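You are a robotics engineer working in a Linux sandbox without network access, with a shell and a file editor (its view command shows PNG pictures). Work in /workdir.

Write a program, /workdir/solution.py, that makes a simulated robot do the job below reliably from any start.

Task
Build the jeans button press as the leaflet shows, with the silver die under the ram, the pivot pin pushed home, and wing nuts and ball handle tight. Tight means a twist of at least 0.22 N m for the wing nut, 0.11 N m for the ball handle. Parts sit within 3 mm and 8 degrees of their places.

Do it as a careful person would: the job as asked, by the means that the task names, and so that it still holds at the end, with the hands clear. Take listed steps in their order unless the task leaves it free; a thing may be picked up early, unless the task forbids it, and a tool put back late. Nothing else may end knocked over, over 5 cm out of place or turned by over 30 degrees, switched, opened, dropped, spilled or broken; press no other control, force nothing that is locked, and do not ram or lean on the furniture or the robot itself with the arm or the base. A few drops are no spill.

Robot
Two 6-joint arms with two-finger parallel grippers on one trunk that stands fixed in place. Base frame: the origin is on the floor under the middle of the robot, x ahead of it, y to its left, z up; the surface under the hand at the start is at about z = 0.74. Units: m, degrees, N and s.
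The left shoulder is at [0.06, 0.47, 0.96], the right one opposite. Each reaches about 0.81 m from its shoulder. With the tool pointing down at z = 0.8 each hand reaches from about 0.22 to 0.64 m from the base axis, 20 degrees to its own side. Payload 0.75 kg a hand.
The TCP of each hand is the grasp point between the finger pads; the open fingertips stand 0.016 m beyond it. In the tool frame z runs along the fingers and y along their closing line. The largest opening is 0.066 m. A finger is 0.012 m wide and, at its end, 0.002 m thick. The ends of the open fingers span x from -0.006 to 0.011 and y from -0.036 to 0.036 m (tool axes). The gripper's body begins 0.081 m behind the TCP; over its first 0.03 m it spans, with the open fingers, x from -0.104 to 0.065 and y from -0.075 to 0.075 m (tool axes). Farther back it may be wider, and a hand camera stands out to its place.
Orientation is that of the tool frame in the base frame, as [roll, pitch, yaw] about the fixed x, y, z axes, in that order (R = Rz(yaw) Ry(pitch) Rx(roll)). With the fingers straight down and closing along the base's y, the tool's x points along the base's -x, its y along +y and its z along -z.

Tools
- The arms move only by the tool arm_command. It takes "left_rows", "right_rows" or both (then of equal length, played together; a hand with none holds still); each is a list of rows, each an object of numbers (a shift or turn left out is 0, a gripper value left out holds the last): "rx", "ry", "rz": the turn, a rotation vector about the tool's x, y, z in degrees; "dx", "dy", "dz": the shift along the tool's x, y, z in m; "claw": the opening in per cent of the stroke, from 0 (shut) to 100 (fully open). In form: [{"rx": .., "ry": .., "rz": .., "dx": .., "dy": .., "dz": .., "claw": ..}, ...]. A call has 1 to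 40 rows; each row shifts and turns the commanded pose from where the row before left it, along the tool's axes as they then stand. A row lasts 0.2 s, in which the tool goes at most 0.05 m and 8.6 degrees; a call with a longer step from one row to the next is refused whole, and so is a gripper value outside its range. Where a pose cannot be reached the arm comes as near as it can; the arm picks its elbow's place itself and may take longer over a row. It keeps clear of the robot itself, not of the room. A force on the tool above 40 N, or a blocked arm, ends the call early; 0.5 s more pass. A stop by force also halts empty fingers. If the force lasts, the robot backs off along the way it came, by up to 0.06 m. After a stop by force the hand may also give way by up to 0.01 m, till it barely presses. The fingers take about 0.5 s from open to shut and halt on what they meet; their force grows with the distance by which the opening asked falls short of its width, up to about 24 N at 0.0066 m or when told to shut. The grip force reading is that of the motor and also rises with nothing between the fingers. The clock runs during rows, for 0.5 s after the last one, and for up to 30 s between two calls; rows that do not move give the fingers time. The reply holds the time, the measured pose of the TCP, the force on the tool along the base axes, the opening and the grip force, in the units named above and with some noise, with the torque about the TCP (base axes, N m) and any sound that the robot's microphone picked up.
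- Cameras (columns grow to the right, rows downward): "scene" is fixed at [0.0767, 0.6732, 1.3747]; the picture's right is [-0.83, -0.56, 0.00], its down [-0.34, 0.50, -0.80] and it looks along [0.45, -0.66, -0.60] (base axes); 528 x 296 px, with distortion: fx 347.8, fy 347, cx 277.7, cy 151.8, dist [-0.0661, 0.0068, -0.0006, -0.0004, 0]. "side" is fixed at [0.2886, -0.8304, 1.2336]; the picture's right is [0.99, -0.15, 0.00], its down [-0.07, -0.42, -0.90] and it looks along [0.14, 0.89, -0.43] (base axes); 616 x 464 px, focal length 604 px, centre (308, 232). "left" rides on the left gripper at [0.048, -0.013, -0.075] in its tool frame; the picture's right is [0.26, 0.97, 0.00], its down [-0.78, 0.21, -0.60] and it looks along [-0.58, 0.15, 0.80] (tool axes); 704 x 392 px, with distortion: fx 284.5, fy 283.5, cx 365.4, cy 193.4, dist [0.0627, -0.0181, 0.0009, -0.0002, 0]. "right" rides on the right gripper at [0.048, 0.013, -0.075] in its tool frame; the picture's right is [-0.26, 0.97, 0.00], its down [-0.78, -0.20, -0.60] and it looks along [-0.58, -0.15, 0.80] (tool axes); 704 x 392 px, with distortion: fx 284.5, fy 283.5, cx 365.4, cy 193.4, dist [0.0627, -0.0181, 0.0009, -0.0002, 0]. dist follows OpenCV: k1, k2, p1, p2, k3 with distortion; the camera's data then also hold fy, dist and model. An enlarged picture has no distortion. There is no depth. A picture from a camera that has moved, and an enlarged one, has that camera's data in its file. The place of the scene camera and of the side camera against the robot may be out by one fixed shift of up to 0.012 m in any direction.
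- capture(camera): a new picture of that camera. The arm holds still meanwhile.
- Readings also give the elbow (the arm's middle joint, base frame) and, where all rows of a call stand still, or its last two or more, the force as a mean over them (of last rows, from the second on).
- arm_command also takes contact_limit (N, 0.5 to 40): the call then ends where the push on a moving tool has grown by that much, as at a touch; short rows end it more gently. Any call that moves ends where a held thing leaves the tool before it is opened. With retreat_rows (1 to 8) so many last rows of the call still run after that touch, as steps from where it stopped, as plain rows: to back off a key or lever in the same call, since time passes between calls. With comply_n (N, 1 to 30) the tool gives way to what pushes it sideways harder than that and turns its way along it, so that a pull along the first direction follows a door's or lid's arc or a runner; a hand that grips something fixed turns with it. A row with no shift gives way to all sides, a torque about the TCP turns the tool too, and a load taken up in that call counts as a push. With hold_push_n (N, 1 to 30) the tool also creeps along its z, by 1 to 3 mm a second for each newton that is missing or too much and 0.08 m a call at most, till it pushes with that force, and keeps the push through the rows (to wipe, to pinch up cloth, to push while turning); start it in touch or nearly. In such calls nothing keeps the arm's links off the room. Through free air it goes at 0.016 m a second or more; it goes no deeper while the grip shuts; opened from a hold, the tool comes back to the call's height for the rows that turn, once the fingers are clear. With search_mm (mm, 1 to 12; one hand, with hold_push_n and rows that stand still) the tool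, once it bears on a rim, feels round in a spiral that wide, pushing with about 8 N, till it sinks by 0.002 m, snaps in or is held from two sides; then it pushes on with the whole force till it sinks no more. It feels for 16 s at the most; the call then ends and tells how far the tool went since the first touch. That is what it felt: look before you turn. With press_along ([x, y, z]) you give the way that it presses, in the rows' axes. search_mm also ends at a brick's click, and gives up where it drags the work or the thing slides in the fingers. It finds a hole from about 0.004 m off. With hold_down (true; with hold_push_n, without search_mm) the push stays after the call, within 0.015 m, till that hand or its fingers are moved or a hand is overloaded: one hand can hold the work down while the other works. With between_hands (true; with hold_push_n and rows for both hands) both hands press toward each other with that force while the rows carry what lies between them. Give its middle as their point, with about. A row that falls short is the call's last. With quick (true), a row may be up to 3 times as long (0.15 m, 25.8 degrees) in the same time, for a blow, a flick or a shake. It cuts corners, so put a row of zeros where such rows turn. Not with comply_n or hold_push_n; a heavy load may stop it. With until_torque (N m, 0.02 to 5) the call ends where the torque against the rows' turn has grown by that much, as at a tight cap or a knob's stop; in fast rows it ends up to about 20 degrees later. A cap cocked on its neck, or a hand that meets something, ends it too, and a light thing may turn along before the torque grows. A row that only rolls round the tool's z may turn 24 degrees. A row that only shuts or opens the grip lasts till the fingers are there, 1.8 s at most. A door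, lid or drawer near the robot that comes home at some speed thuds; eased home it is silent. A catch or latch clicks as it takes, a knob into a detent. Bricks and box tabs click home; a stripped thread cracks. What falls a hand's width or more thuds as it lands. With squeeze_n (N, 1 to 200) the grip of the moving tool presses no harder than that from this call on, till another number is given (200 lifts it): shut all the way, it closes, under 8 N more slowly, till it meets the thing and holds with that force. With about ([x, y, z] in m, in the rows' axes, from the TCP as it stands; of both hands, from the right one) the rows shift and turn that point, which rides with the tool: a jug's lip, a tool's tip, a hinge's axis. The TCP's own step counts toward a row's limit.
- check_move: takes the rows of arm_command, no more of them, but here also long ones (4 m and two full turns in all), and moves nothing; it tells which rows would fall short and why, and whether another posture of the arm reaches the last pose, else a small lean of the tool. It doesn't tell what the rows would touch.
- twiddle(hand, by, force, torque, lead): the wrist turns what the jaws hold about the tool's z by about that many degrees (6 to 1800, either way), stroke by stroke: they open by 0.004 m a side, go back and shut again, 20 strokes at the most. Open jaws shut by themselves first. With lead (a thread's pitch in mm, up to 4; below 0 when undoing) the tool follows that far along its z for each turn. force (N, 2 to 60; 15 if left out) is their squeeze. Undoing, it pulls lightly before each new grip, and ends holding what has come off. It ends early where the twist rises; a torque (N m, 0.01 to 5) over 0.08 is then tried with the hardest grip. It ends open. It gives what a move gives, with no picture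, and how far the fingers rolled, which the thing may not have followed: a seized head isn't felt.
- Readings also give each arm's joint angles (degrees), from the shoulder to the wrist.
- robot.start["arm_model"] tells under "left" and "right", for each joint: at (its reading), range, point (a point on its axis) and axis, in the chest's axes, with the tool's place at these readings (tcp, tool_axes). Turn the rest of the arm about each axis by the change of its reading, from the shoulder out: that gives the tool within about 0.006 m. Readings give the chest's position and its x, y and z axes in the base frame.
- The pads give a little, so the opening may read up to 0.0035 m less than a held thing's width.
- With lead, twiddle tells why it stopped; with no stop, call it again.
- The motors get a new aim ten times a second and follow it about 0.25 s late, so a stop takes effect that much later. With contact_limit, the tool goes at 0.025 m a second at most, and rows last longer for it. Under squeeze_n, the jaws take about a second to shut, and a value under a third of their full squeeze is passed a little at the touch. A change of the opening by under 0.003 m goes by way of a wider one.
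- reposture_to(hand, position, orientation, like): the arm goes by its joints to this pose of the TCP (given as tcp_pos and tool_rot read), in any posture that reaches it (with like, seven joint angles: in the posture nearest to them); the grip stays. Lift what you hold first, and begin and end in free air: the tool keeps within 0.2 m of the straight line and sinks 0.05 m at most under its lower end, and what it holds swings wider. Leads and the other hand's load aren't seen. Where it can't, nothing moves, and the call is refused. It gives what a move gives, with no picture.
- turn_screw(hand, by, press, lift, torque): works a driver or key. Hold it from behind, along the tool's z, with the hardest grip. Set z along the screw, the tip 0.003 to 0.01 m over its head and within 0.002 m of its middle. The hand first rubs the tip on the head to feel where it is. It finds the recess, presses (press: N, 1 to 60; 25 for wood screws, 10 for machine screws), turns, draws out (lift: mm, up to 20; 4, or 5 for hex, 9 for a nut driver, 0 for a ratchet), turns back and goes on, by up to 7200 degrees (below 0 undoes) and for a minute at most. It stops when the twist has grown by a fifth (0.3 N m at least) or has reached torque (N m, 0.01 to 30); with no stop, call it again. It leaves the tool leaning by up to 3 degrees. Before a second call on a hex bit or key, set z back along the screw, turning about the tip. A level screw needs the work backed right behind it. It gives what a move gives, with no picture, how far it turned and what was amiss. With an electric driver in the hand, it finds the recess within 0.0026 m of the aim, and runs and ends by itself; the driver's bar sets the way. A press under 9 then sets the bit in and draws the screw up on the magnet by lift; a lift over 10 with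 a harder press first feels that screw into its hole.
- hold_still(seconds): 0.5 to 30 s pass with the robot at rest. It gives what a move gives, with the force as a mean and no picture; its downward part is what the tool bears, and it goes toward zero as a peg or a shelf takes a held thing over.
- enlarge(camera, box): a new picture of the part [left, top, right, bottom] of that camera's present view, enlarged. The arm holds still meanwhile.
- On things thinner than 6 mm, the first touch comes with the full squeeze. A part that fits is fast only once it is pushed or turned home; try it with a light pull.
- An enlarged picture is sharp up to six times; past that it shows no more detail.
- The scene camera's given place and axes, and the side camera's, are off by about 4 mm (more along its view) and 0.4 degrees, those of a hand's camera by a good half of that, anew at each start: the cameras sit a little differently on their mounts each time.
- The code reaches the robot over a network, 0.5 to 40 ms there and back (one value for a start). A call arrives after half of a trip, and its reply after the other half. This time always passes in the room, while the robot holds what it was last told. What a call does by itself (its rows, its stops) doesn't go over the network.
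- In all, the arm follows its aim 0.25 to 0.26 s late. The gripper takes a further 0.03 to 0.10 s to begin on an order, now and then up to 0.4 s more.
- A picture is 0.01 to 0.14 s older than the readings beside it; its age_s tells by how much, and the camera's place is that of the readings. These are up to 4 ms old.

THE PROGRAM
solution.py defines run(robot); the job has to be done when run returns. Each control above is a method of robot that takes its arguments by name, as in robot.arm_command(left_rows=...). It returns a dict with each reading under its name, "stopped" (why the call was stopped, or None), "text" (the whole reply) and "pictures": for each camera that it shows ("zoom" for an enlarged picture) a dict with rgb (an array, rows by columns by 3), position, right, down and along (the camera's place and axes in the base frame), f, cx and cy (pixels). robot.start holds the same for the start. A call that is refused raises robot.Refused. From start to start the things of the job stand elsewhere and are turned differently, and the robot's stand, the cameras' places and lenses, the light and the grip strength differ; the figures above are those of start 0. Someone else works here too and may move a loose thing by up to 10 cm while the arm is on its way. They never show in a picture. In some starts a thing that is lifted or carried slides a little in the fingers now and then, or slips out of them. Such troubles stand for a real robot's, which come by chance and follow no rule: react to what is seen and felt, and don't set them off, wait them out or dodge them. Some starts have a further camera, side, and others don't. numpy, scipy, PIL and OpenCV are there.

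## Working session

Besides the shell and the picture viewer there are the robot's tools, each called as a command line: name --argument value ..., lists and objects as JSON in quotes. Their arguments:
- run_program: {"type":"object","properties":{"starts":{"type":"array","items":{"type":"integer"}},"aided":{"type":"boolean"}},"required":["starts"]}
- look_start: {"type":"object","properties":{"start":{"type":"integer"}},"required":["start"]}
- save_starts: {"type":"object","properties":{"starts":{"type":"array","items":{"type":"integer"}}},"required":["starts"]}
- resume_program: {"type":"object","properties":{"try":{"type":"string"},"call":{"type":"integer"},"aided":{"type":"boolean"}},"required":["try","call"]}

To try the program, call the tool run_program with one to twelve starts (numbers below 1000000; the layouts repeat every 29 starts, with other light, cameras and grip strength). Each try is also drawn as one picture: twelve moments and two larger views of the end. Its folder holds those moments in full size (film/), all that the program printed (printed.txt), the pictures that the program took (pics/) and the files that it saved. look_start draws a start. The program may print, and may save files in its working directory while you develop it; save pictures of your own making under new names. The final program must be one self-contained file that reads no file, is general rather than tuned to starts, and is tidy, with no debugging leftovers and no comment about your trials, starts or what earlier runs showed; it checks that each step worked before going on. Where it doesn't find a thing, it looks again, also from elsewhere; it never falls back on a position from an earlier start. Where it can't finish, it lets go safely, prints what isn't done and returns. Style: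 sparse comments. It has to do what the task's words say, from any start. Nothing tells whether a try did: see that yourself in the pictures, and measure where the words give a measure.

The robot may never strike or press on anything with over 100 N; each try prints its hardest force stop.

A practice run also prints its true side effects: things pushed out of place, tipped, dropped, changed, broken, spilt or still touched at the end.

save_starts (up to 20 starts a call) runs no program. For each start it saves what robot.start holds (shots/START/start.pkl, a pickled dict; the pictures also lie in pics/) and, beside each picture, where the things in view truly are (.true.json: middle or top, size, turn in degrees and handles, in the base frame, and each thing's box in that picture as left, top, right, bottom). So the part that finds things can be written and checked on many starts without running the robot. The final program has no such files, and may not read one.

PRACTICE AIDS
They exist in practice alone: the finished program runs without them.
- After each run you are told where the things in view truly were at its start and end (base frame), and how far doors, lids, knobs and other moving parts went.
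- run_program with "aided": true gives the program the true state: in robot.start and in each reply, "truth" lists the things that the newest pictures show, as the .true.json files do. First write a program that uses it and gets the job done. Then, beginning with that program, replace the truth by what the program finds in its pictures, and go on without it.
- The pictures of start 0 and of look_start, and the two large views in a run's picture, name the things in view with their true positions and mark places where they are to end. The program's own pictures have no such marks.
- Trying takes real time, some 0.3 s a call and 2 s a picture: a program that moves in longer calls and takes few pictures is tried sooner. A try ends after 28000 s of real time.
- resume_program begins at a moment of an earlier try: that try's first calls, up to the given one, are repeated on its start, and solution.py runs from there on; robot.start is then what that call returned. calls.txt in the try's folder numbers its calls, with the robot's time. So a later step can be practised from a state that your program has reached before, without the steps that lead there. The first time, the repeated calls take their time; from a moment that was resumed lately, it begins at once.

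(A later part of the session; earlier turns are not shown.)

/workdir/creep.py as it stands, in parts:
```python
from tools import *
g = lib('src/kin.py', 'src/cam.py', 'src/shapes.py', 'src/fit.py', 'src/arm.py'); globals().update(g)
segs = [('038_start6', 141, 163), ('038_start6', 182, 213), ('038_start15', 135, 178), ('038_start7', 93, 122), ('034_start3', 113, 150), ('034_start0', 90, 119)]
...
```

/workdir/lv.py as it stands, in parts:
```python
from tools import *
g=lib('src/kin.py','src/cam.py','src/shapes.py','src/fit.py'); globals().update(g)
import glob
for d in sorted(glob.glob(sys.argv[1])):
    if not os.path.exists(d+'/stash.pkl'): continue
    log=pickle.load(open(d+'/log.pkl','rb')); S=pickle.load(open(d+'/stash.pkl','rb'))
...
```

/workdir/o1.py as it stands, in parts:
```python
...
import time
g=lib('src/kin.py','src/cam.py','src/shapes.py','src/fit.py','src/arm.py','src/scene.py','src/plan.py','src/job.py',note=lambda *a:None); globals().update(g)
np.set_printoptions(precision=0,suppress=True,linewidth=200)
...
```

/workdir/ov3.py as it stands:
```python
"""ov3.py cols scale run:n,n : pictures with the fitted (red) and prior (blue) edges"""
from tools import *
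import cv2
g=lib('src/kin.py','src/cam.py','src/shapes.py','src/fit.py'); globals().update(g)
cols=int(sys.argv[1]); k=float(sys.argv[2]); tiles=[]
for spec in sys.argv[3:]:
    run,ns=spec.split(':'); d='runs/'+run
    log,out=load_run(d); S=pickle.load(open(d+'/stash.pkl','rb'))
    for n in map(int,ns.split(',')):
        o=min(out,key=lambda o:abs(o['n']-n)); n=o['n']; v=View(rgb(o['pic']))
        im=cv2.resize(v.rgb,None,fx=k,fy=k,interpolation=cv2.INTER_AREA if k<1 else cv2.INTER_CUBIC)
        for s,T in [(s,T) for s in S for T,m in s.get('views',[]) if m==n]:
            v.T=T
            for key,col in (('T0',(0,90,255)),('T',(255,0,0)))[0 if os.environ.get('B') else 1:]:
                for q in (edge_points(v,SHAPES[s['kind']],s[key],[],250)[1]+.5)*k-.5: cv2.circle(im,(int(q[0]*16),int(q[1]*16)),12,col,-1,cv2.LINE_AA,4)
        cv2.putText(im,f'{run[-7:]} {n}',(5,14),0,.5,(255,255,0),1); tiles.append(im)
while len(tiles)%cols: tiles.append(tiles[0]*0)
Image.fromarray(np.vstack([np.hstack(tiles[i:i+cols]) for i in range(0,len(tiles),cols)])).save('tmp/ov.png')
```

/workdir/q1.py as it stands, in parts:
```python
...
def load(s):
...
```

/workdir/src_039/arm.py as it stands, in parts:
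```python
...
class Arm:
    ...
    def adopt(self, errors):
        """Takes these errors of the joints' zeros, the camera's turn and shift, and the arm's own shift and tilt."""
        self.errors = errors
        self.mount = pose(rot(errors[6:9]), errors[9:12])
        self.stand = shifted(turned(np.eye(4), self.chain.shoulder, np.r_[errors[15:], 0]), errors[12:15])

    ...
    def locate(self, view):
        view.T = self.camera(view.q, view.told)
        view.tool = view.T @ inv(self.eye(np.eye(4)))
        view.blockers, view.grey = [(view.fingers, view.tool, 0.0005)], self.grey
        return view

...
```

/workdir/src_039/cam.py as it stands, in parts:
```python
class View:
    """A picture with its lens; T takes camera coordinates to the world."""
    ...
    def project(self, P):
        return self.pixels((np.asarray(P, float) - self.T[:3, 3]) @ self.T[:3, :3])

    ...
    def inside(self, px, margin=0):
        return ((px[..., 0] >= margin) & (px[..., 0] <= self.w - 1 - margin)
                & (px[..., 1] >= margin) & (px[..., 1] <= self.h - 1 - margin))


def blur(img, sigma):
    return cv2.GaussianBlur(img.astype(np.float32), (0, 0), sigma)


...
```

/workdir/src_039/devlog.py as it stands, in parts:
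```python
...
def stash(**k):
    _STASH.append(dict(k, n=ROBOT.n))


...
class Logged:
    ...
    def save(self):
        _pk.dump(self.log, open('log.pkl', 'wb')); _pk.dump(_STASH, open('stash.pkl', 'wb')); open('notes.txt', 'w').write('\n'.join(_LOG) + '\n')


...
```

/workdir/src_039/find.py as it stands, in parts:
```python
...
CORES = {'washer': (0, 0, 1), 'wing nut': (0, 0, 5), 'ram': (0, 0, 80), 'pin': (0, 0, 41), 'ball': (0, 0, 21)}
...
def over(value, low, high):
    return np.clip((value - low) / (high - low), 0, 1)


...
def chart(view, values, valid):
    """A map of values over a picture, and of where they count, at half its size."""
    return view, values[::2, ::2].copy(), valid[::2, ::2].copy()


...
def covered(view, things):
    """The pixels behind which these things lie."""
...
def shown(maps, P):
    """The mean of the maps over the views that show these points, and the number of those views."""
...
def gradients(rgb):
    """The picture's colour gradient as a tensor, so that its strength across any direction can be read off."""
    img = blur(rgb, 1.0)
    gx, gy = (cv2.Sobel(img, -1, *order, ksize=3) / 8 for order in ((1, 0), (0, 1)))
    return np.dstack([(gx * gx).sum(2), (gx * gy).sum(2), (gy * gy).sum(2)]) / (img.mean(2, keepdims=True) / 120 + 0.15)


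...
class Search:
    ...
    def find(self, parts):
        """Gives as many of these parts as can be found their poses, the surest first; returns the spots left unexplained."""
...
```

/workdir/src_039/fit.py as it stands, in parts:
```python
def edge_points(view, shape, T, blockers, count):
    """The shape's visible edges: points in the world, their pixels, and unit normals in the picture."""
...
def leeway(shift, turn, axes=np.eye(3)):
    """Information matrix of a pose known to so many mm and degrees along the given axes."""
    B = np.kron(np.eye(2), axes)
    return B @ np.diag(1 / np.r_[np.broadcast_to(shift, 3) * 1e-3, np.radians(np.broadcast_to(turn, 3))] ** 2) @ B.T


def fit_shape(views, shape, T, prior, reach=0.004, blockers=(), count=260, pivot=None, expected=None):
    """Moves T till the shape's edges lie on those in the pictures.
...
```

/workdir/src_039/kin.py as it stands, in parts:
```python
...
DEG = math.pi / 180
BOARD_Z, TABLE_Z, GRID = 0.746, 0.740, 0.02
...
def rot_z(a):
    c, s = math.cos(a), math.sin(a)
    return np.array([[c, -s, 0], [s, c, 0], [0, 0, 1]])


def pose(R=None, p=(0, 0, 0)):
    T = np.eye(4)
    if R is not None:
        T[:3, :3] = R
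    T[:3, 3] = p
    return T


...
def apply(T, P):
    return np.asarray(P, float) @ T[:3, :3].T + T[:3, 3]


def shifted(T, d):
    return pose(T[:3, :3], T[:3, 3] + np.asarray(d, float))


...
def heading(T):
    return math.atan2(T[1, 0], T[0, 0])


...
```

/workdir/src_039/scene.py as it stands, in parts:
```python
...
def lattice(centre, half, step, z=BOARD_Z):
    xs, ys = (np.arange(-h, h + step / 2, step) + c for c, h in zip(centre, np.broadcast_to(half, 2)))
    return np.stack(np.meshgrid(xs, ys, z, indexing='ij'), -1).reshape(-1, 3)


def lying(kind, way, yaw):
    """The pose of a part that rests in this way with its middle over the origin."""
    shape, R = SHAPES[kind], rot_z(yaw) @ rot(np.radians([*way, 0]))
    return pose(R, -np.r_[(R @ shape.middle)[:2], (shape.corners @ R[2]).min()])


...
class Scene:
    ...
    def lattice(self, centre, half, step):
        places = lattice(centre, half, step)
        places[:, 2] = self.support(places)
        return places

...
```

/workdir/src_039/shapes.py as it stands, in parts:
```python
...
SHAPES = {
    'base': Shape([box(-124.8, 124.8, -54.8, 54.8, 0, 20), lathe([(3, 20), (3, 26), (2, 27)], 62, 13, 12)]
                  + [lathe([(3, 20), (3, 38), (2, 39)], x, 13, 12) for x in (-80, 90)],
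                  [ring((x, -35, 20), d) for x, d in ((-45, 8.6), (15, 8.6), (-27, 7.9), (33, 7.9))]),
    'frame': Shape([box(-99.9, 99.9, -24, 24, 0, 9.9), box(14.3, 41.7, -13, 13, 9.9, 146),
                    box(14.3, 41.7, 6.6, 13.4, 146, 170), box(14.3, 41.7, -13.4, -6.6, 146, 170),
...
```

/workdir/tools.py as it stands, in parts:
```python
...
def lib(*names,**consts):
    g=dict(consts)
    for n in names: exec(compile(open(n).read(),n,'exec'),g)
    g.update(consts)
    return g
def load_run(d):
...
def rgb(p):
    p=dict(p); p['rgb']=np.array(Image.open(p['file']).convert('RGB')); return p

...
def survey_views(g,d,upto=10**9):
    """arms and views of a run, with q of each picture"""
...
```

```bash
cd /workdir && sed -n 1,34p runs/039_start306/notes.txt | grep -v " go " | cut -c1-170; python - <<'E'
import pickle
for r in ('039_start306','039_start305'):
    log=pickle.load(open('runs/%s/log.pkl'%r,'rb'))
    seen={}
    for n,name,kw,o in log[:66]:
        for t in o.get('truth') or []:
            seen[(t['name'],tuple(round(c*100) for c in t['centre']))]=(t['centre'],t.get('tilt'),t.get('yaw'))
    for k,v in seen.items():
        if k[0] in ('return spring','wing nut','washer','pivot pin','rivet die','eyelet die','press base'): print(r[-3:],k[0],v)
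E
cat src/find.py
```

```text
[34] base [467.5 -79.9 746. ] [-0.5  0.1 -0. ] [0.82, 0.7]
[64] base [467.4 -79.9 746.1] [-0.6  0.1  0.1] [0.83, 0.72]
[64] frame (0, 0) [array([54., 66.]), array([27., 44.])]
[64] lever (0, 0) [array([46., 81.]), array([20., 47.])]
[64] found ram [328.4 234.1 789.4] 1 0.411 rival 0 
[64] found brass die [520.1 100.  758.3] 1 0.376 rival 0 
[64] found washer [310.2 -34.9 755.7] 1 0.362 rival 0.0743 
[64] found silver die [438.1 230.1 758.3] 1 0.352 rival 0.186 
[64] found black die [292.2  79.9 758.9] 1 0.339 rival 0.215 
[64] found washer [310.1  15.  755.9] 1 0.33 rival 0.0347 
[64] found pin [ 366.  -269.5  753.5] 0.02 0.314 rival 0.0206 
[64] found wing nut [382.2   9.1 754.5] 1 0.299 rival 0.213 
[64] found ball [ 354.9 -435.9  757.5] 1 0.273 rival 0.0986 
[64] found spring [307.1 227.9 755.3] 0 0.261 rival 0.00535 
[64] found wing nut [ 292.3 -340.9  754.4] 1 0.207 rival 0 
[64] seek 0 42 missing [] doubtful [] 0
[64] checkpoint survey
[64] stage? spring inf inf
[64] ===== frame clock 67
306 washer ([0.322, 0.025, 0.755], 0, -90.0)
306 washer ([0.322, -0.025, 0.755], 0, -90.0)
306 rivet die ([0.532, 0.11, 0.759], 0, -104.0)
306 eyelet die ([0.304, 0.09, 0.759], 0, 28.0)
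306 return spring ([0.58, -0.016, 0.759], 0, -153.0)
306 pivot pin ([0.378, -0.26, 0.754], 90, -90.0)
306 wing nut ([0.394, 0.019, 0.755], 0, -168.0)
306 wing nut ([0.304, -0.331, 0.755], 0, -152.0)
306 press base ([0.479, -0.07, 0.765], 0, -90.0)
305 washer ([0.322, 0.225, 0.755], 0, -90.0)
305 washer ([0.322, 0.175, 0.755], 0, -90.0)
305 rivet die ([0.571, 0.19, 0.759], 0, -1.0)
305 eyelet die ([0.656, 0.265, 0.759], 0, -24.0)
305 return spring ([0.402, 0.347, 0.759], 0, 155.0)
305 pivot pin ([0.378, -0.06, 0.754], 90, -90.0)
305 wing nut ([0.303, -0.232, 0.746], 121, 175.0)
305 wing nut ([0.273, 0.214, 0.755], 0, 59.0)
305 press base ([0.479, 0.13, 0.765], 0, -90.0)


TINTS = {'frame': 'green', 'lever': 'red'}
HUES = {'ball': 'dark', 'black die': 'black', 'brass die': 'brass', 'pin': 'brass'}
CORES = {'washer': (0, 0, 1), 'wing nut': (0, 0, 5), 'ram': (0, 0, 80), 'pin': (0, 0, 41), 'ball': (0, 0, 21)}
AREA = (0.22, 0.52)


def over(value, low, high):
    return np.clip((value - low) / (high - low), 0, 1)


def tints(rgb, grey):
    """How surely each pixel has each of the colours that tell things apart."""
    rgb = rgb.astype(np.float32) / grey
    level = rgb.mean(-1)
    r, g, b = np.moveaxis(rgb, -1, 0) / (level + 0.05)
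    red = over(r - g, 0.7, 1.0)
    return {'green': over(np.minimum(g - r, 2 * (g - b)), 0.08, 0.2), 'red': red, 'brass': over(g - b, 0.55, 0.8) * (1 - red),
            'orange': over(r - b, 0.3, 0.7) * (1 - red), 'grey': 1 - over(np.abs(r - b), 0.12, 0.25),
            'black': 1 - over(level, 0.4, 0.55), 'dark': 1 - over(level, 0.65, 0.85)}


def chart(view, values, valid):
    """A map of values over a picture, and of where they count, at half its size."""
    return view, values[::2, ::2].copy(), valid[::2, ::2].copy()


def tint_maps(views, tint, darkest=45):
    return [chart(view, blur(tints(view.rgb, view.grey)[tint], 1.5), (view.rgb.max(2) >= darkest) & ~covered(view, view.blockers)) for view in views]


def cells_of(px, values):
    return np.moveaxis(np.clip(np.round(px[..., ::-1] / 2), 0, np.subtract(values.shape[-2:], 1)).astype(int), -1, 0)


def covered(view, things):
    """The pixels behind which these things lie."""
    mask = np.zeros((view.h, view.w), np.uint8)
    for shape, T, _ in things:
        for solid in shape.solids:
            C = apply(inv(view.T) @ T, solid.corners)
            C = np.vstack([C[:, None] + (C - C[:, None]) * k / 8 for k in range(8)]).reshape(-1, 3) if C[:, 2].min() < 0.01 else C
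            px = view.pixels(C[C[:, 2] >= 0.01])
            if len(px) > 2:
                cv2.fillConvexPoly(mask, cv2.convexHull(np.clip(px, -2e4, 2e4).astype(np.int32)), 1)
    return cv2.dilate(mask, np.ones((9, 9), np.uint8)) > 0


def shown(maps, P):
    """The mean of the maps over the views that show these points, and the number of those views."""
    total, seen = np.zeros(P.shape[:-1]), np.zeros(P.shape[:-1])
    for view, values, valid in maps:
        px = view.project(P)
        v, u = cells_of(px, values)
        valid = view.inside(px) & valid[v, u]
        total, seen = total + values[v, u] * valid, seen + valid
    return total / (seen + 0.2), seen


def vote(maps, inner, outer, places, yaws):
    """The place and turn at which the inner points show the maps' colour and the outer points do not."""
    shares = np.array([shown(maps, places[:, None] + np.vstack([inner, outer]) @ rot_z(yaw).T)[0] for yaw in yaws])
    score = shares[..., :len(inner)].mean(2) - shares[..., len(inner):].mean(2)
    turn, place = np.unravel_index(score.argmax(), score.shape)
    return places[place], yaws[turn], score.max()


def border(x, y, z=0.0):
    """Points round a rectangle with these half sides."""
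    return np.array([(x * a, y * b, z) for t in np.linspace(-1, 1, 9) for a, b in ((t, 1), (t, -1), (1, t), (-1, t))])


def spot_base(views):
    """Roughly where the base lies."""
    maps = tint_maps(views, 'orange')
    inner, outer = lattice((0, 0), (0.11, 0.044), 0.022, 0.02), np.vstack([border(0.145, 0.075, 0.01), border(0.17, 0.1)])
    place, yaw, score = vote(maps, inner, outer, lattice((0.48, 0), (0.16, 0.3), 0.02), np.radians(range(-180, 0, 30)))
    if score < 0.1:
        raise Setback('the base is not to be seen')
    inner = np.vstack([inner, border(0.122, 0.052, 0.002), border(0.122, 0.052, 0.02)])
    place, yaw, _ = vote(maps, inner, outer, lattice(place, 0.036, 0.004), yaw + np.radians(range(-15, 16, 3)))
    return pose(rot_z(yaw), place)


def find_base(views):
    fits, rough = [], spot_base(views)
    for x, y in ((0, 0), (0, 12), (0, -12), (14, 0), (-14, 0)):
        for turn in (0, math.pi):
            T = fit_shape(views, SHAPES['base'], at(rough, x, y, 0, rot_z(turn)), leeway((8, 8, 0.1), (0.02, 0.02, 4)), 0.01)[0]
            fits.append(fit_shape(views, SHAPES['base'], T, leeway((3, 3, 0.1), (0.02, 0.02, 2)), 0.003))
        T, share, _ = max(fits, key=lambda fit: fit[1])
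        note('base', T[:3, 3] * 1e3, (T - rough)[:3, 3] * 1e3, [round(f[1], 2) for f in fits])
        if share > 0.6:
            break
    if share < 0.42:
        raise Setback('the base is not to be seen')
    return T


def find_board(views, near):
    """The board, whose middle lies on a grid line one way and between two the other way."""
    places = lattice((np.round(near[:2] / GRID) + (0.5, 0)) * GRID, 0.12, GRID)
    return pose(None, vote(tint_maps(views, 'grey'), border(0.2, 0.33), border(0.22, 0.35, TABLE_Z - BOARD_Z), places, [0])[0])


def find_tinted(scene, views, part):
    """The pose of the frame or the lever, found by its colour, or None."""
    maps = tint_maps(views, TINTS[part.kind])
    cells = scene.lattice(scene.board.T[:2, 3], AREA, 0.006) + UP * 0.008
    cells = cells[shown(maps, cells)[0] > 0.65]
    if len(cells) < 8:
        return None
    maps = [entry for entry in maps if entry[0].inside(entry[0].project(cells), -60).any()]
    views = [entry[0] for entry in maps]
    fits, blockers = [], [(other.shape, other.T, -0.0002) for other in scene.things(part)]
    for way in RESTS[part.kind]:
        skin = apply(lying(part.kind, way, 0), part.shape.skin)
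        inner, outer = skin[::len(skin) // 50], border(*(np.abs(skin[:, :2]).max(0) + 0.012))
        middle, heading, _ = vote(maps, inner, outer, scene.lattice(np.median(cells, 0), 0.06, 0.012), np.radians(range(0, 360, 12)))
        for turn in (0, math.pi):
            place, yaw, _ = vote(maps, inner, outer, scene.lattice(middle, 0.012, 0.003), heading + turn + np.radians(range(-9, 10, 3)))
            T = scene.rest(part.kind, way, yaw, place)
            for shift, reach in ((5, 0.01), (3, 0.005), (1.5, 0.002)):
                T, share, _ = fit_shape(views, part.shape, T, leeway((shift, shift, 0.6 * shift), 0.5 * shift), reach, blockers, 200)
            fits.append((share * shown(maps, apply(T, part.shape.skin[::9]))[0].mean() ** 2, share, T))
        note(part.kind, way, [np.round(f[:2], 2) * 100 for f in fits[-2:]])
        if max(fit[0] for fit in fits) > 0.5 or max(fit[1] for fit in fits) > 0.68:
            break
    _, share, T = max(fits, key=lambda fit: fit[0])
    return T if share > 0.4 else None


def gradients(rgb):
    """The picture's colour gradient as a tensor, so that its strength across any direction can be read off."""
    img = blur(rgb, 1.0)
    gx, gy = (cv2.Sobel(img, -1, *order, ksize=3) / 8 for order in ((1, 0), (0, 1)))
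    return np.dstack([(gx * gx).sum(2), (gx * gy).sum(2), (gy * gy).sum(2)]) / (img.mean(2, keepdims=True) / 120 + 0.15)


def edge_maps(view):
    """For eight directions: how clear an edge runs across that direction at or near each pixel."""
    xx, xy, yy = np.moveaxis(gradients(view.rgb), -1, 0)
    maps = []
    for angle in np.arange(8) * math.pi / 8:
        c, s = math.cos(angle), math.sin(angle)
        across = np.maximum(c * c * xx + 2 * c * s * xy + s * s * yy, 0)
        clear = across / (across + 60 + 8 * np.abs(xx + yy - across))
        maps.append(blur(cv2.dilate(clear, np.ones((4, 4), np.uint8)), 1.5)[::2, ::2])
    return (np.array(maps) * 255).astype(np.uint8)


def clutter(scene, view):
    """How thickly edges of more than one direction lie that belong to nothing known, and where that can be told."""
    tensor = gradients(cv2.morphologyEx(view.rgb, cv2.MORPH_OPEN, np.ones((3, 3), np.uint8)))
    power = tensor[..., 0] + tensor[..., 2] + 1e-6
    flat = [scene.board, scene.base, scene.holders] + [scene.frame] * scene.frame.built
    hidden = covered(view, view.blockers + [(part.shape, part.T, 0) for part in scene.things(*flat)])
    known = hidden.astype(np.uint8)
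    for part in flat:
        for u, v in edge_points(view, part.shape, part.T, (), 900)[1].astype(int):
            cv2.circle(known, (u, v), 4, 1, -1)
    weight = over(np.sqrt(power), 4, 11) * (known == 0) / power
    xx, xy, yy = np.moveaxis(blur(tensor * weight[..., None], 9), -1, 0)
    return chart(view, xx + yy - np.hypot(xx - yy, 2 * xy), ~hidden)


def clutter_spots(scene, views, heights):
    """Places at which the views agree that something unknown lies at these heights."""
    maps, spots = [clutter(scene, view) for view in views], []
    cells = scene.lattice(scene.board.T[:2, 3], AREA, 0.004)
    for height in heights:
        level = shown(maps, cells + UP * height)[0].reshape(len(np.unique(cells[:, 0])), -1).astype(np.float32)
        peaks = np.flatnonzero((level == cv2.dilate(level, np.ones((7, 7), np.uint8))) & (level > 0.02))
        spots += [(cells[k], height) for k in peaks[np.argsort(-level.flat[peaks])][:24]]
    return spots


class Search:
    """Finds small parts in enlarged pictures: their outlines are tried, in each way they can rest, wherever something lies."""

    def __init__(self, scene, views):
        self.scene, self.views = scene, views
        self.edges = functools.lru_cache(None)(edge_maps)
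        self.colours = {tint: tint_maps(views, tint, 0) for tint in set(HUES.values())}

    def facing(self, point):
        """The views that show this point best."""
        things = [(part.shape, part.T, 0) for part in self.scene.things()]
        clear = [view for view in self.views if view.inside(view.project(point), 6) and not any(
            shape.hides(apply(inv(T), [point]), apply(inv(T), view.T[:3, 3]))[0] for shape, T, _ in view.blockers + things)]
        return sorted(clear, key=lambda view: np.linalg.norm(view.T[:3, 3] - point) + 0.1 * (not view.inside(view.project(point), 35)))[:5]

    def colour(self, tint, P, views):
        return shown([entry for entry in self.colours[tint] if entry[0] in views], P)[0].mean()

    def suits(self, kind, T, views):
        """Whether the colours there are those of the part."""
        core = apply(T, np.add(CORES.get(kind, (0, 0, 17)), lattice((0, 0), 3, 3, (-3, 3))) / 1000)
        if kind in HUES:
            return self.colour(HUES[kind], core, views) > 0.42
        return (self.colour('black', core, views) < 0.75 or kind == 'spring') and (self.colour('brass', core, views) < 0.4 or kind == 'washer')

    def sweep(self, kind, way, spot, views):
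        """The best match of the outline near the spot, and its pose."""
        shape, best = SHAPES[kind], (0, None)
        span = 0 if max(way) % 180 == 0 and kind != 'wing nut' else math.pi * (1 if max(way) % 180 == 0 or kind == 'spring' else 2)
        start = shifted(lying(kind, way, 0), spot)
        half = np.maximum(np.ptp(apply(start, shape.corners), axis=0)[:2] / 2 + 0.002, 0.012)
        shifts = lattice((0, 0), half, 0.0025, 0)
        for yaw in np.arange(0, span + 1e-6, 0.0042 / half.max()):
            T, moves, total, count = turned(start, spot, UP * yaw), shifts @ rot_z(yaw).T, 0, 25
            moves[:, 2] = self.scene.support(spot + moves) - spot[2]
            for view in views:
                P, _, normal = edge_points(view, shape, T, (), 50)
                v, u = cells_of(view.project(P + moves[:, None]), self.edges(view))
                sector = np.round(np.arctan2(normal[:, 1], normal[:, 0]) * 8 / math.pi).astype(int) % 8
                total, count = total + self.edges(view)[sector, v, u].sum(1) / 255, count + len(P)
            if total.max() / count > best[0]:
                best = total.max() / count, shifted(T, moves[total.argmax()])
        return best

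    def rate(self, kind, T):
        """Fits a part there; returns how much speaks for it, and its pose."""
        shape = SHAPES[kind]
        centre = apply(T, shape.middle)
        views = self.facing(centre + UP * 0.004)
        blockers = [(part.shape, part.T, 0.001 if part.shape.radius < 0.06 else -0.0002) for part in self.scene.things()]
        if not views or any(other.gap(apply(inv(U) @ T, shape.skin)).min() < -0.002 for other, U, _ in blockers):
            return -1, T
        tilt = 1.5 if kind in ('ram', 'pin') else 0.5
        T, share, count = fit_shape(views, shape, T, leeway((2, 2, 0.5), (tilt, tilt, 8)), 0.003, blockers, 120)
        chance = 0.25 if kind == 'spring' else 0.3
        return (share * count / (count + 20) - chance) * shape.radius ** 0.3 * 3 if self.suits(kind, T, views) else -1, T

    def matches(self, spot, height, kinds):
        """What may lie at this spot, or stand there with its top at that height."""
        views, near = self.facing(spot + UP * height)[:3], lattice(spot, 0.012, 0.004, spot[2] + height)
        tinted = {tint: self.colour(tint, near, views) > 0.04 for tint in self.colours}
        found = [(*self.sweep(kind, way, spot, views), kind) for kind in kinds for way in RESTS[kind]
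                 if views and tinted.get(HUES.get(kind), True) and (height < 0.05 or kind == 'ram' and way[1] != 86)]
        found = sorted((m for m in found if m[0] > 0.25 and self.suits(m[2], m[1], views)), key=lambda m: -m[0])
        stash(spot=(spot, height, 0, [(m[2], m[0]) for m in found]))
        return [(*self.rate(kind, T), kind) for _, T, kind in found[:6]]

    def find(self, parts):
        """Gives as many of these parts as can be found their poses, the surest first; returns the spots left unexplained."""
        options, tried, spots = [], [], []
        for heights, least in (((0.008,), 0.27), ((0.008, 0.08), 0.22), ((0.008, 0.08), 0.14)):
            kinds = {part.kind for part in parts if part.T is None}
            spots = clutter_spots(self.scene, self.views, heights) if kinds else []
            for spot, height in spots:
                if all(np.linalg.norm(spot + UP * height - other) > 0.006 for other in tried):
                    tried.append(spot + UP * height)
                    options += self.matches(spot, height, kinds)
            while max([0] + [option[0] for option in options]) > least:
                options.sort(key=lambda option: option[0])
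                before, T, kind = options.pop()
                part = next((part for part in parts if part.kind == kind and part.T is None), None)
                score, T = self.rate(kind, T) if part else (0, T)
                if score < before - 0.03:
                    options.append((score, T, kind))
                    continue
                centre = apply(T, part.shape.middle)
                rival = max([0] + [value for value, U, other in options if np.linalg.norm(apply(U, SHAPES[other].middle) - centre) < 0.025
                                   and (other != kind or abs(U[2, 2] - T[2, 2]) > 0.3 and kind != 'spring')])
                part.doubtful = score < max(0.2, rival + 0.05) or len(self.facing(centre + UP * 0.004)) < 2
                part.T = T
                note('found', kind, part.centre * 1e3, round(float(T[2, 2]), 2), score, 'rival', rival, 'DOUBT' * bool(part.doubtful))
        if all(part.T is not None for part in parts):
            return []
        return [spot for spot, _ in clutter_spots(self.scene, self.views, (0.008,))[:4]]


def fit_pin(view, P, blockers):
    """The pose of the pin that sticks in the fork, where it may droop, and the share of its edges found; P is its pose when home."""
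    maps, shape = tint_maps([view], 'brass', 0), SHAPES['pin']
    head, beyond = (lattice((0, 0), 0.005, 0.005, heights) for heights in ((0.033, 0.038, 0.043, 0.048), (0.06, 0.064)))
    mouth, poses = apply(P, (0, 0, 0.031)), []
    for short, droop, yaw in itertools.product(range(0, 28, 2), (0, 5, 10), (0, -7, 7)):
        if max(droop, abs(yaw)) <= 2 + short / 2:
            poses.append(turned(at(P, 0, 0, short), mouth, (np.cross(UP, P[:3, 2]) * droop + UP * yaw) * DEG))
    poses.sort(key=lambda T: shown(maps, apply(T, beyond))[0].mean() / 2 - shown(maps, apply(T, head))[0].mean())
    prior, fits = leeway((1.5, 1.5, 3), (3, 3, 10), P[:3, :3]), []
    for T, spin in itertools.product(poses[:12], range(0, 60, 15)):
        T, share, count = fit_shape([view], shape, T @ pose(rot_z(spin * DEG)), prior, 0.003, blockers, 160, (0, 0, 0.041))
        fits.append((share * count / (count + 10) * over(shown(maps, apply(T, head))[0].mean(), 0.1, 0.4), T))
    return max(fits, key=lambda fit: fit[0])[::-1]
```

```bash
cd /workdir && export OMP_NUM_THREADS=1 && cat q1.py tools.py | head -70; ls runs/039_start306/pics | head -50 | tr '\n' ' '; B=1 python ov3.py 2 1.0 039_start305:429,437,440,449
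```

```text
import sys; sys.argv=sys.argv[:1]
exec(open('mock.py').read())
def load(s):
    global M,R
    path=next(p for p in (f'runs/038_start{s}/state_survey.pkl',f'tmp/survey_{s}.pkl',f'runs/034_start{s}/state_survey.pkl') if os.path.exists(p))
    S=pickle.load(open(path,'rb')); M=Mock(S['start']); R=g['ROBOT']=Logged(M); g['_LOG'].clear()
    b=Builder(R)
    for a,d in zip(b.arms,S['arms']):
        a.__dict__.update(d); a.adopt(np.r_[a.errors,0,0][:17]); a.q=b.parking(a); a.aim=a.chain.fk(a.q); a.parked=True; a.learnt*=0
    for p,d in zip([b.scene.board,b.scene.holders,b.scene.base]+b.scene.parts,S['parts']): p.T=d['T']
    M.bind(b)
    return b
import pickle,glob,json,sys,os
import numpy as np
from PIL import Image
def lib(*names,**consts):
    g=dict(consts)
    for n in names: exec(compile(open(n).read(),n,'exec'),g)
    g.update(consts)
    return g
def load_run(d):
    log=pickle.load(open(d+'/log.pkl','rb'))
    files=sorted([f for f in glob.glob(d+'/pics/*.png') if not os.path.basename(f).startswith('000')],key=lambda f:int(os.path.basename(f).split('_')[0]))
    files=files[len(files)-sum(len(e[3]['pictures']) for e in log[1:]):]
    out=[];k=0;last=log[0][3]
    for n,name,kw,r in log[1:]:
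        if 'left_tcp_pos' in r: last=r
        for cam,p in r['pictures'].items():
            p=dict(p); p['file']=files[k]; k+=1
            out.append(dict(n=n,cam=kw.get('camera',cam),zoom=cam=='zoom',pic=p,state=last))
    return log,out
def rgb(p):
    p=dict(p); p['rgb']=np.array(Image.open(p['file']).convert('RGB')); return p

class Fake:
    def __init__(self,start): self.start=start
def survey_views(g,d,upto=10**9):
    """arms and views of a run, with q of each picture"""
    log,out=load_run(d)
    start=dict(log[0][3]); start['pictures']={k:rgb(dict(p,file=f'{d}/pics/000_{k}.png')) for k,p in start['pictures'].items()}
    arms={s:g['Arm'](Fake(start),s) for s in ('left','right')}
    views=[]
    for o in out:
        if o['cam'] not in arms or o['n']>upto: continue
        a=arms[o['cam']]; a.take(o['state']); v=a._seen(rgb(o['pic'])); v.zoomed=o['zoom']; v.n=o['n']; views.append(v)
    truth={}
    for e in log:
        for t in e[3].get('truth',[]): truth.setdefault((t['name'],tuple(t['centre'])),t)
    return arms,views,list(truth.values()),start

def calibrated(g,s):
    c=pickle.load(open('tmp/cal9.pkl','rb'))[s]
    arms,views,truth,start=survey_views(g,f'runs/009_start{s}')
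    for a in arms.values(): a.errors=c['errors'][a.side].copy(); a.calibrated=True
    for v in views:
        v.T=v.arm.camera(v.q,v.told); v.blockers=[(v.fingers,v.arm.fk(v.q),0.0005)]
    seen=[]
    for t in truth:
        t=dict(t); t['centre']=np.array(t['centre'])+c['off']
        if not any(u['name']==t['name'] and np.linalg.norm(u['centre']-t['centre'])<.01 for u in seen): seen.append(t)
    return arms,views,seen,c['base'],start

def load35(g,s):
    c=pickle.load(open(f'tmp/cal35_{s}.pkl','rb'))
    arms,views,truth,start=survey_views(g,f'runs/035_start{s}')
    for k,a in arms.items():
        e,a.lens,a.bias,a.grey=c['arms'][k]; a.adopt(e)
    for v in views: v.arm.locate(v)
    sc=g['Scene'](); sc.board.T,sc.base.T,sc.frame.T,sc.parts[10].T=c['parts']; sc.holders.T=sc.board.T
    seen=[]
000_left.json 000_left.png 000_right.json 000_right.png 000_scene.json 000_scene.png 000_side.json 000_side.png 006_scene.json 006_scene.png 008_left.json 008_left.png 009_zoom.json 009_zoom.png 010_zoom.json 010_zoom.png 013_left.json 013_left.png 014_zoom.json 014_zoom.png 015_zoom.json 015_zoom.png 017_left.json 017_left.png 018_zoom.json 018_zoom.png 019_zoom.json 019_zoom.png 021_left.json 021_left.png 022_zoom.json 022_zoom.png 023_zoom.json 023_zoom.png 026_left.json 026_left.png 027_zoom.json 027_zoom.png 028_zoom.json 028_zoom.png 030_left.json 030_left.png 031_zoom.json 031_zoom.png 032_zoom.json 032_zoom.png 036_left.json 036_left.png 037_zoom.json 037_zoom.png 
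```

View /workdir/tmp/ov.png

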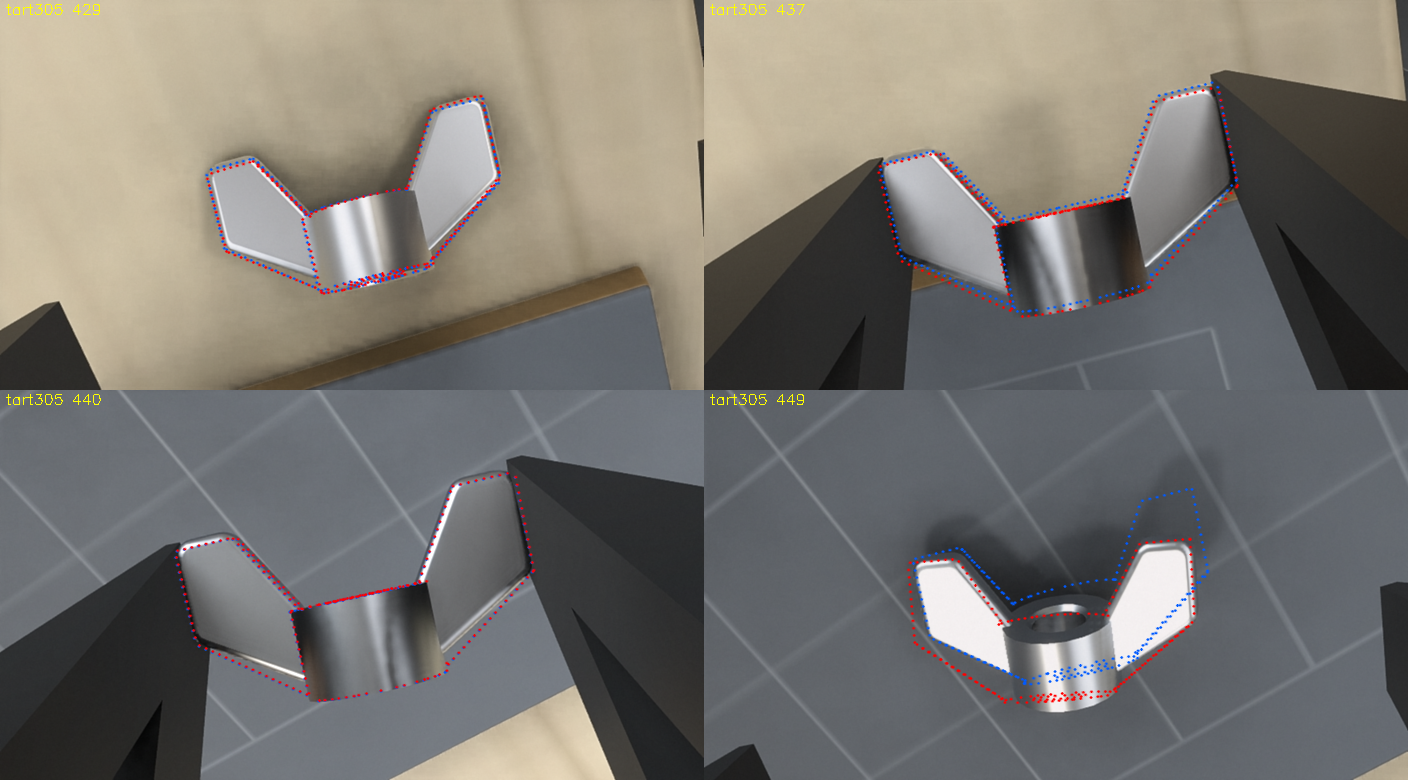

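```bash
cd /workdir && export OMP_NUM_THREADS=1 && cat > t1.py <<'E'
from tools import *
import cv2
g=lib('src/kin.py','src/cam.py','src/shapes.py','src/fit.py','src/arm.py','src/scene.py'); globals().update(g)
d='runs/039_start305'; log,out=load_run(d); S=pickle.load(open(d+'/stash.pkl','rb'))
s=[s for s in S if s['n']==449 and 'views' in s][0]
o=[o for o in out if o['n']==449][0]; v=View(rgb(o['pic'])); v.T=s['views'][0][0]; v.blockers=[]
P=s['T0']; c=apply(P,SHAPES['wing nut'].middle); yaw=heading(P)
res=[]
for tilt in (90,):
  for roll in (-20,-10,0,10,20):
    for dx,dy in itertools.product((-4,0,4),(-4,0,4)):
        T=shifted(lying('wing nut',(tilt,0),yaw),(c[0]+dx/1e3,c[1]+dy/1e3,BOARD_Z))@pose(rot_z(roll*DEG))
        T,sh,n=fit_shape([v],SHAPES['wing nut'],T,leeway((3,3,.6),(3,3,8)),.004)
        res.append((sh,roll,T))
res.sort(key=lambda r:-r[0])
for sh,roll,T in res[:4]: print(round(sh,2),roll,'tilt',np.degrees(np.arccos(T[2,2])).round(1),'roll',np.degrees(np.arcsin(T[2,0])).round(1),(apply(T,SHAPES['wing nut'].middle)-c)*1e3)
print([t for n,name,kw,r in log if n==449 for t in r['truth'] if t['name']=='wing nut'])
# false spring
d='runs/039_start306'; st=pickle.load(open(d+'/state_survey.pkl','rb'))
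arms,views,truth,start=survey_views(g,d,64)
for a,e in zip(arms.values(),st['arms']): a.__dict__.update(e); a.adopt(a.errors)
T=st['parts'][3+8]['T']; tiles=[]
for target,TT in ((apply(T,SHAPES['spring'].middle),T),(np.array([.568,-.026,.759]),pose(None,(.568,-.026,.746)))):
  k=0
  for v in views:
    if not v.zoomed: continue
    v.arm.locate(v); px=v.project(target)
    if v.inside(px,10) and k<5:
        im=v.rgb.copy()
        for q in edge_points(v,SHAPES['spring'],TT,[],60)[1]: cv2.circle(im,(int(q[0]),int(q[1])),1,(255,0,0),-1)
        im=cv2.getRectSubPix(im,(140,140),(float(px[0]),float(px[1]))); tiles.append(cv2.resize(im,None,fx=2,fy=2)); k+=1
  tiles+=[np.zeros((280,280,3),np.uint8)]*(5-k)
Image.fromarray(np.vstack([np.hstack(tiles[:5]),np.hstack(tiles[5:])])).save('tmp/ov.png')
E
python t1.py
```

```text
0.2 20 tilt 90.9 roll 16.3 [-1.82542068 -0.51620802 -2.12670835]
0.2 10 tilt 91.3 roll 13.3 [-1.80313872 -0.79744539 -2.34046806]
0.19 10 tilt 91.1 roll 13.3 [-1.81751029 -0.65974649 -2.29316106]
0.18 20 tilt 91.3 roll 18.0 [-0.0464743   3.39569625 -1.88935709]
[{'name': 'wing nut', 'centre': [0.369, -0.163, 0.753], 'size': [0.034, 0.014, 0.018], 'yaw': -26.0, 'tilt': 90, 'foot_top_z': [0.743, 0.763]}, {'name': 'wing nut', 'centre': [0.495, 0.209, 0.787], 'size': [0.034, 0.014, 0.018], 'yaw': -141.0, 'tilt': 0, 'foot_top_z': [0.778, 0.796]}]
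```

View /workdir/tmp/ov.png

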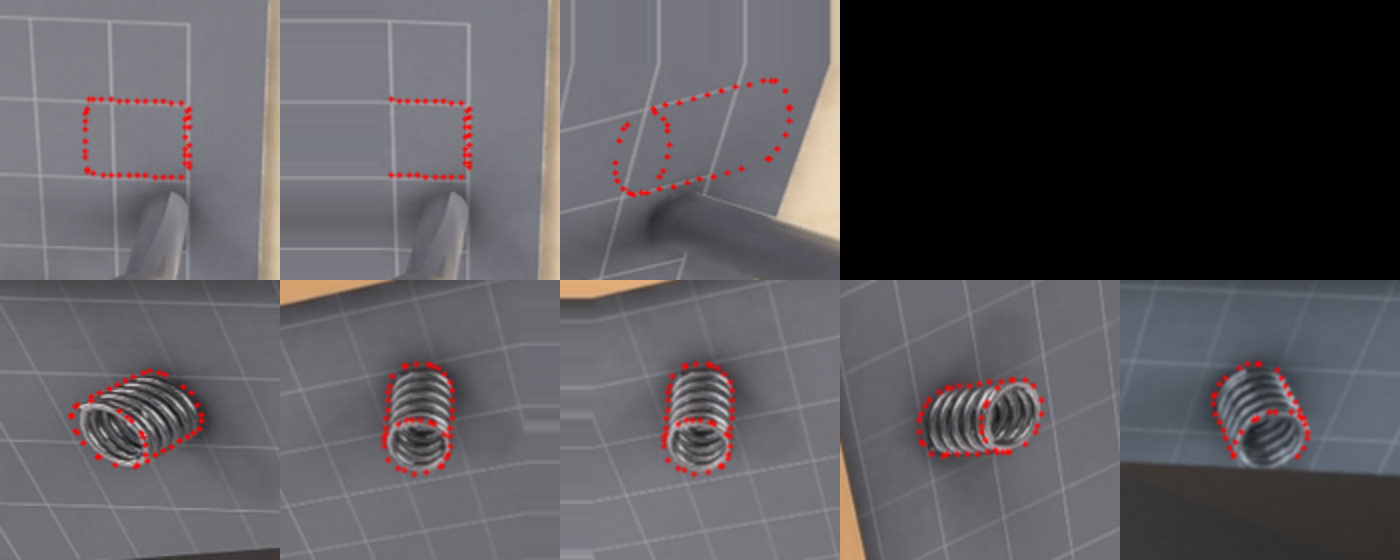

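```bash
cd /workdir && export OMP_NUM_THREADS=1 && cat > t1.py <<'E'
from tools import *
import cv2
g=lib('src/kin.py','src/cam.py','src/shapes.py','src/fit.py','src/arm.py','src/scene.py','src/plan.py','src/find.py',note=lambda *a:0,stash=lambda **k:0); globals().update(g)
d='runs/039_start305'; log,out=load_run(d); S=pickle.load(open(d+'/stash.pkl','rb'))
s=[s for s in S if s['n']==449 and 'views' in s][0]
o=[o for o in out if o['n']==449][0]; v=View(rgb(o['pic'])); v.T=s['views'][0][0]; v.blockers=[]
P=s['T0']; c=apply(P,SHAPES['wing nut'].middle); yaw=math.atan2(P[0,2],-P[1,2])
res=[]
for tilt in (90,):
  for roll in (-20,-10,0,10,20):
    for dx,dy in itertools.product((-4,0,4),(-4,0,4)):
        T=shifted(lying('wing nut',(tilt,0),yaw),(c[0]+dx/1e3,c[1]+dy/1e3,BOARD_Z))@pose(rot_z(roll*DEG))
        T,sh,n=fit_shape([v],SHAPES['wing nut'],T,leeway((3,3,.6),(3,3,8)),.004)
        res.append((sh,roll,T))
res.sort(key=lambda r:-r[0])
for sh,roll,T in res[:4]: print(round(sh,2),roll,'tilt',np.degrees(np.arccos(T[2,2])).round(1),'roll',np.degrees(np.arcsin(T[2,0])).round(1),(apply(T,SHAPES['wing nut'].middle)-c)*1e3)
for d in sorted(glob.glob('runs/039_start*')):
    st=pickle.load(open(d+'/state_survey.pkl','rb'))
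    arms,views,truth,start=survey_views(g,d,min(st['n'],70))
    for a,e in zip(arms.values(),st['arms']): a.__dict__.update(e); a.adopt(a.errors)
    views=[v.arm.locate(v) for v in views if v.zoomed]
    row=[]
    for k,p in enumerate(st['parts'][3:]):
        if p['kind'] in ('spring','silver die','wing nut','washer','ram'):
            core=apply(p['T'],np.add(CORES.get(p['kind'],(0,0,17)),lattice((0,0),3,3,(-3,3)))/1000)
            vs=[v for v in views if v.inside(v.project(core[0]),6)]
            maps=[]
            for v in vs:
                t=gradients(cv2.morphologyEx(v.rgb,cv2.MORPH_OPEN,np.ones((3,3),np.uint8)))
                maps.append(chart(v,blur(over(np.sqrt(t[...,0]+t[...,2]),3,9),4),~covered(v,v.blockers)))
            row.append('%s %.2f'%(p['kind'][:6],shown(maps,core)[0].mean()))
    print(d[-3:],*row)
E
python t1.py
```

```text
0.63 -10 tilt 89.8 roll -15.3 [-2.81000786 -2.7064661  -2.40785211]
0.63 -10 tilt 89.9 roll -15.2 [-2.81385773 -2.73672312 -2.45318856]
0.63 -20 tilt 89.8 roll -16.9 [-2.73127322 -2.520751   -2.00198473]
0.63 -10 tilt 89.9 roll -15.2 [-2.81952008 -2.74053908 -2.46815868]
290 washer 0.55 washer 0.55 wing n 0.76 wing n 0.83 silver 0.46 spring 0.59 ram 0.09
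291 washer 0.54 washer 0.57 wing n 0.77 wing n 0.76 silver 0.51 spring 0.67 ram 0.17
293 washer 0.54 washer 0.58 wing n 0.72 wing n 0.79 silver 0.44 spring 0.57 ram 0.06
295 washer 0.57 washer 0.59 wing n 0.82 wing n 0.78 silver 0.43 spring 0.78 ram 0.10
297 washer 0.57 washer 0.56 wing n 0.78 wing n 0.80 silver 0.57 spring 0.76 ram 0.28
298 washer 0.51 washer 0.51 wing n 0.79 wing n 0.76 silver 0.60 spring 0.73 ram 0.21
300 washer 0.53 washer 0.55 wing n 0.76 wing n 0.79 silver 0.49 spring 0.76 ram 0.24
302 washer 0.44 washer 0.50 wing n 0.76 wing n 0.84 silver 0.35 spring 0.53 ram 0.01
303 washer 0.57 washer 0.61 wing n 0.81 wing n 0.78 silver 0.55 spring 0.74 ram 0.43
305 washer 0.54 washer 0.56 wing n 0.75 wing n 0.69 silver 0.51 spring 0.65 ram 0.01
306 washer 0.55 washer 0.57 wing n 0.80 wing n 0.71 silver 0.67 spring 0.00 ram 0.02
309 washer 0.53 washer 0.54 wing n 0.74 wing n 0.70 silver 0.71 spring 0.65 ram 0.28
```

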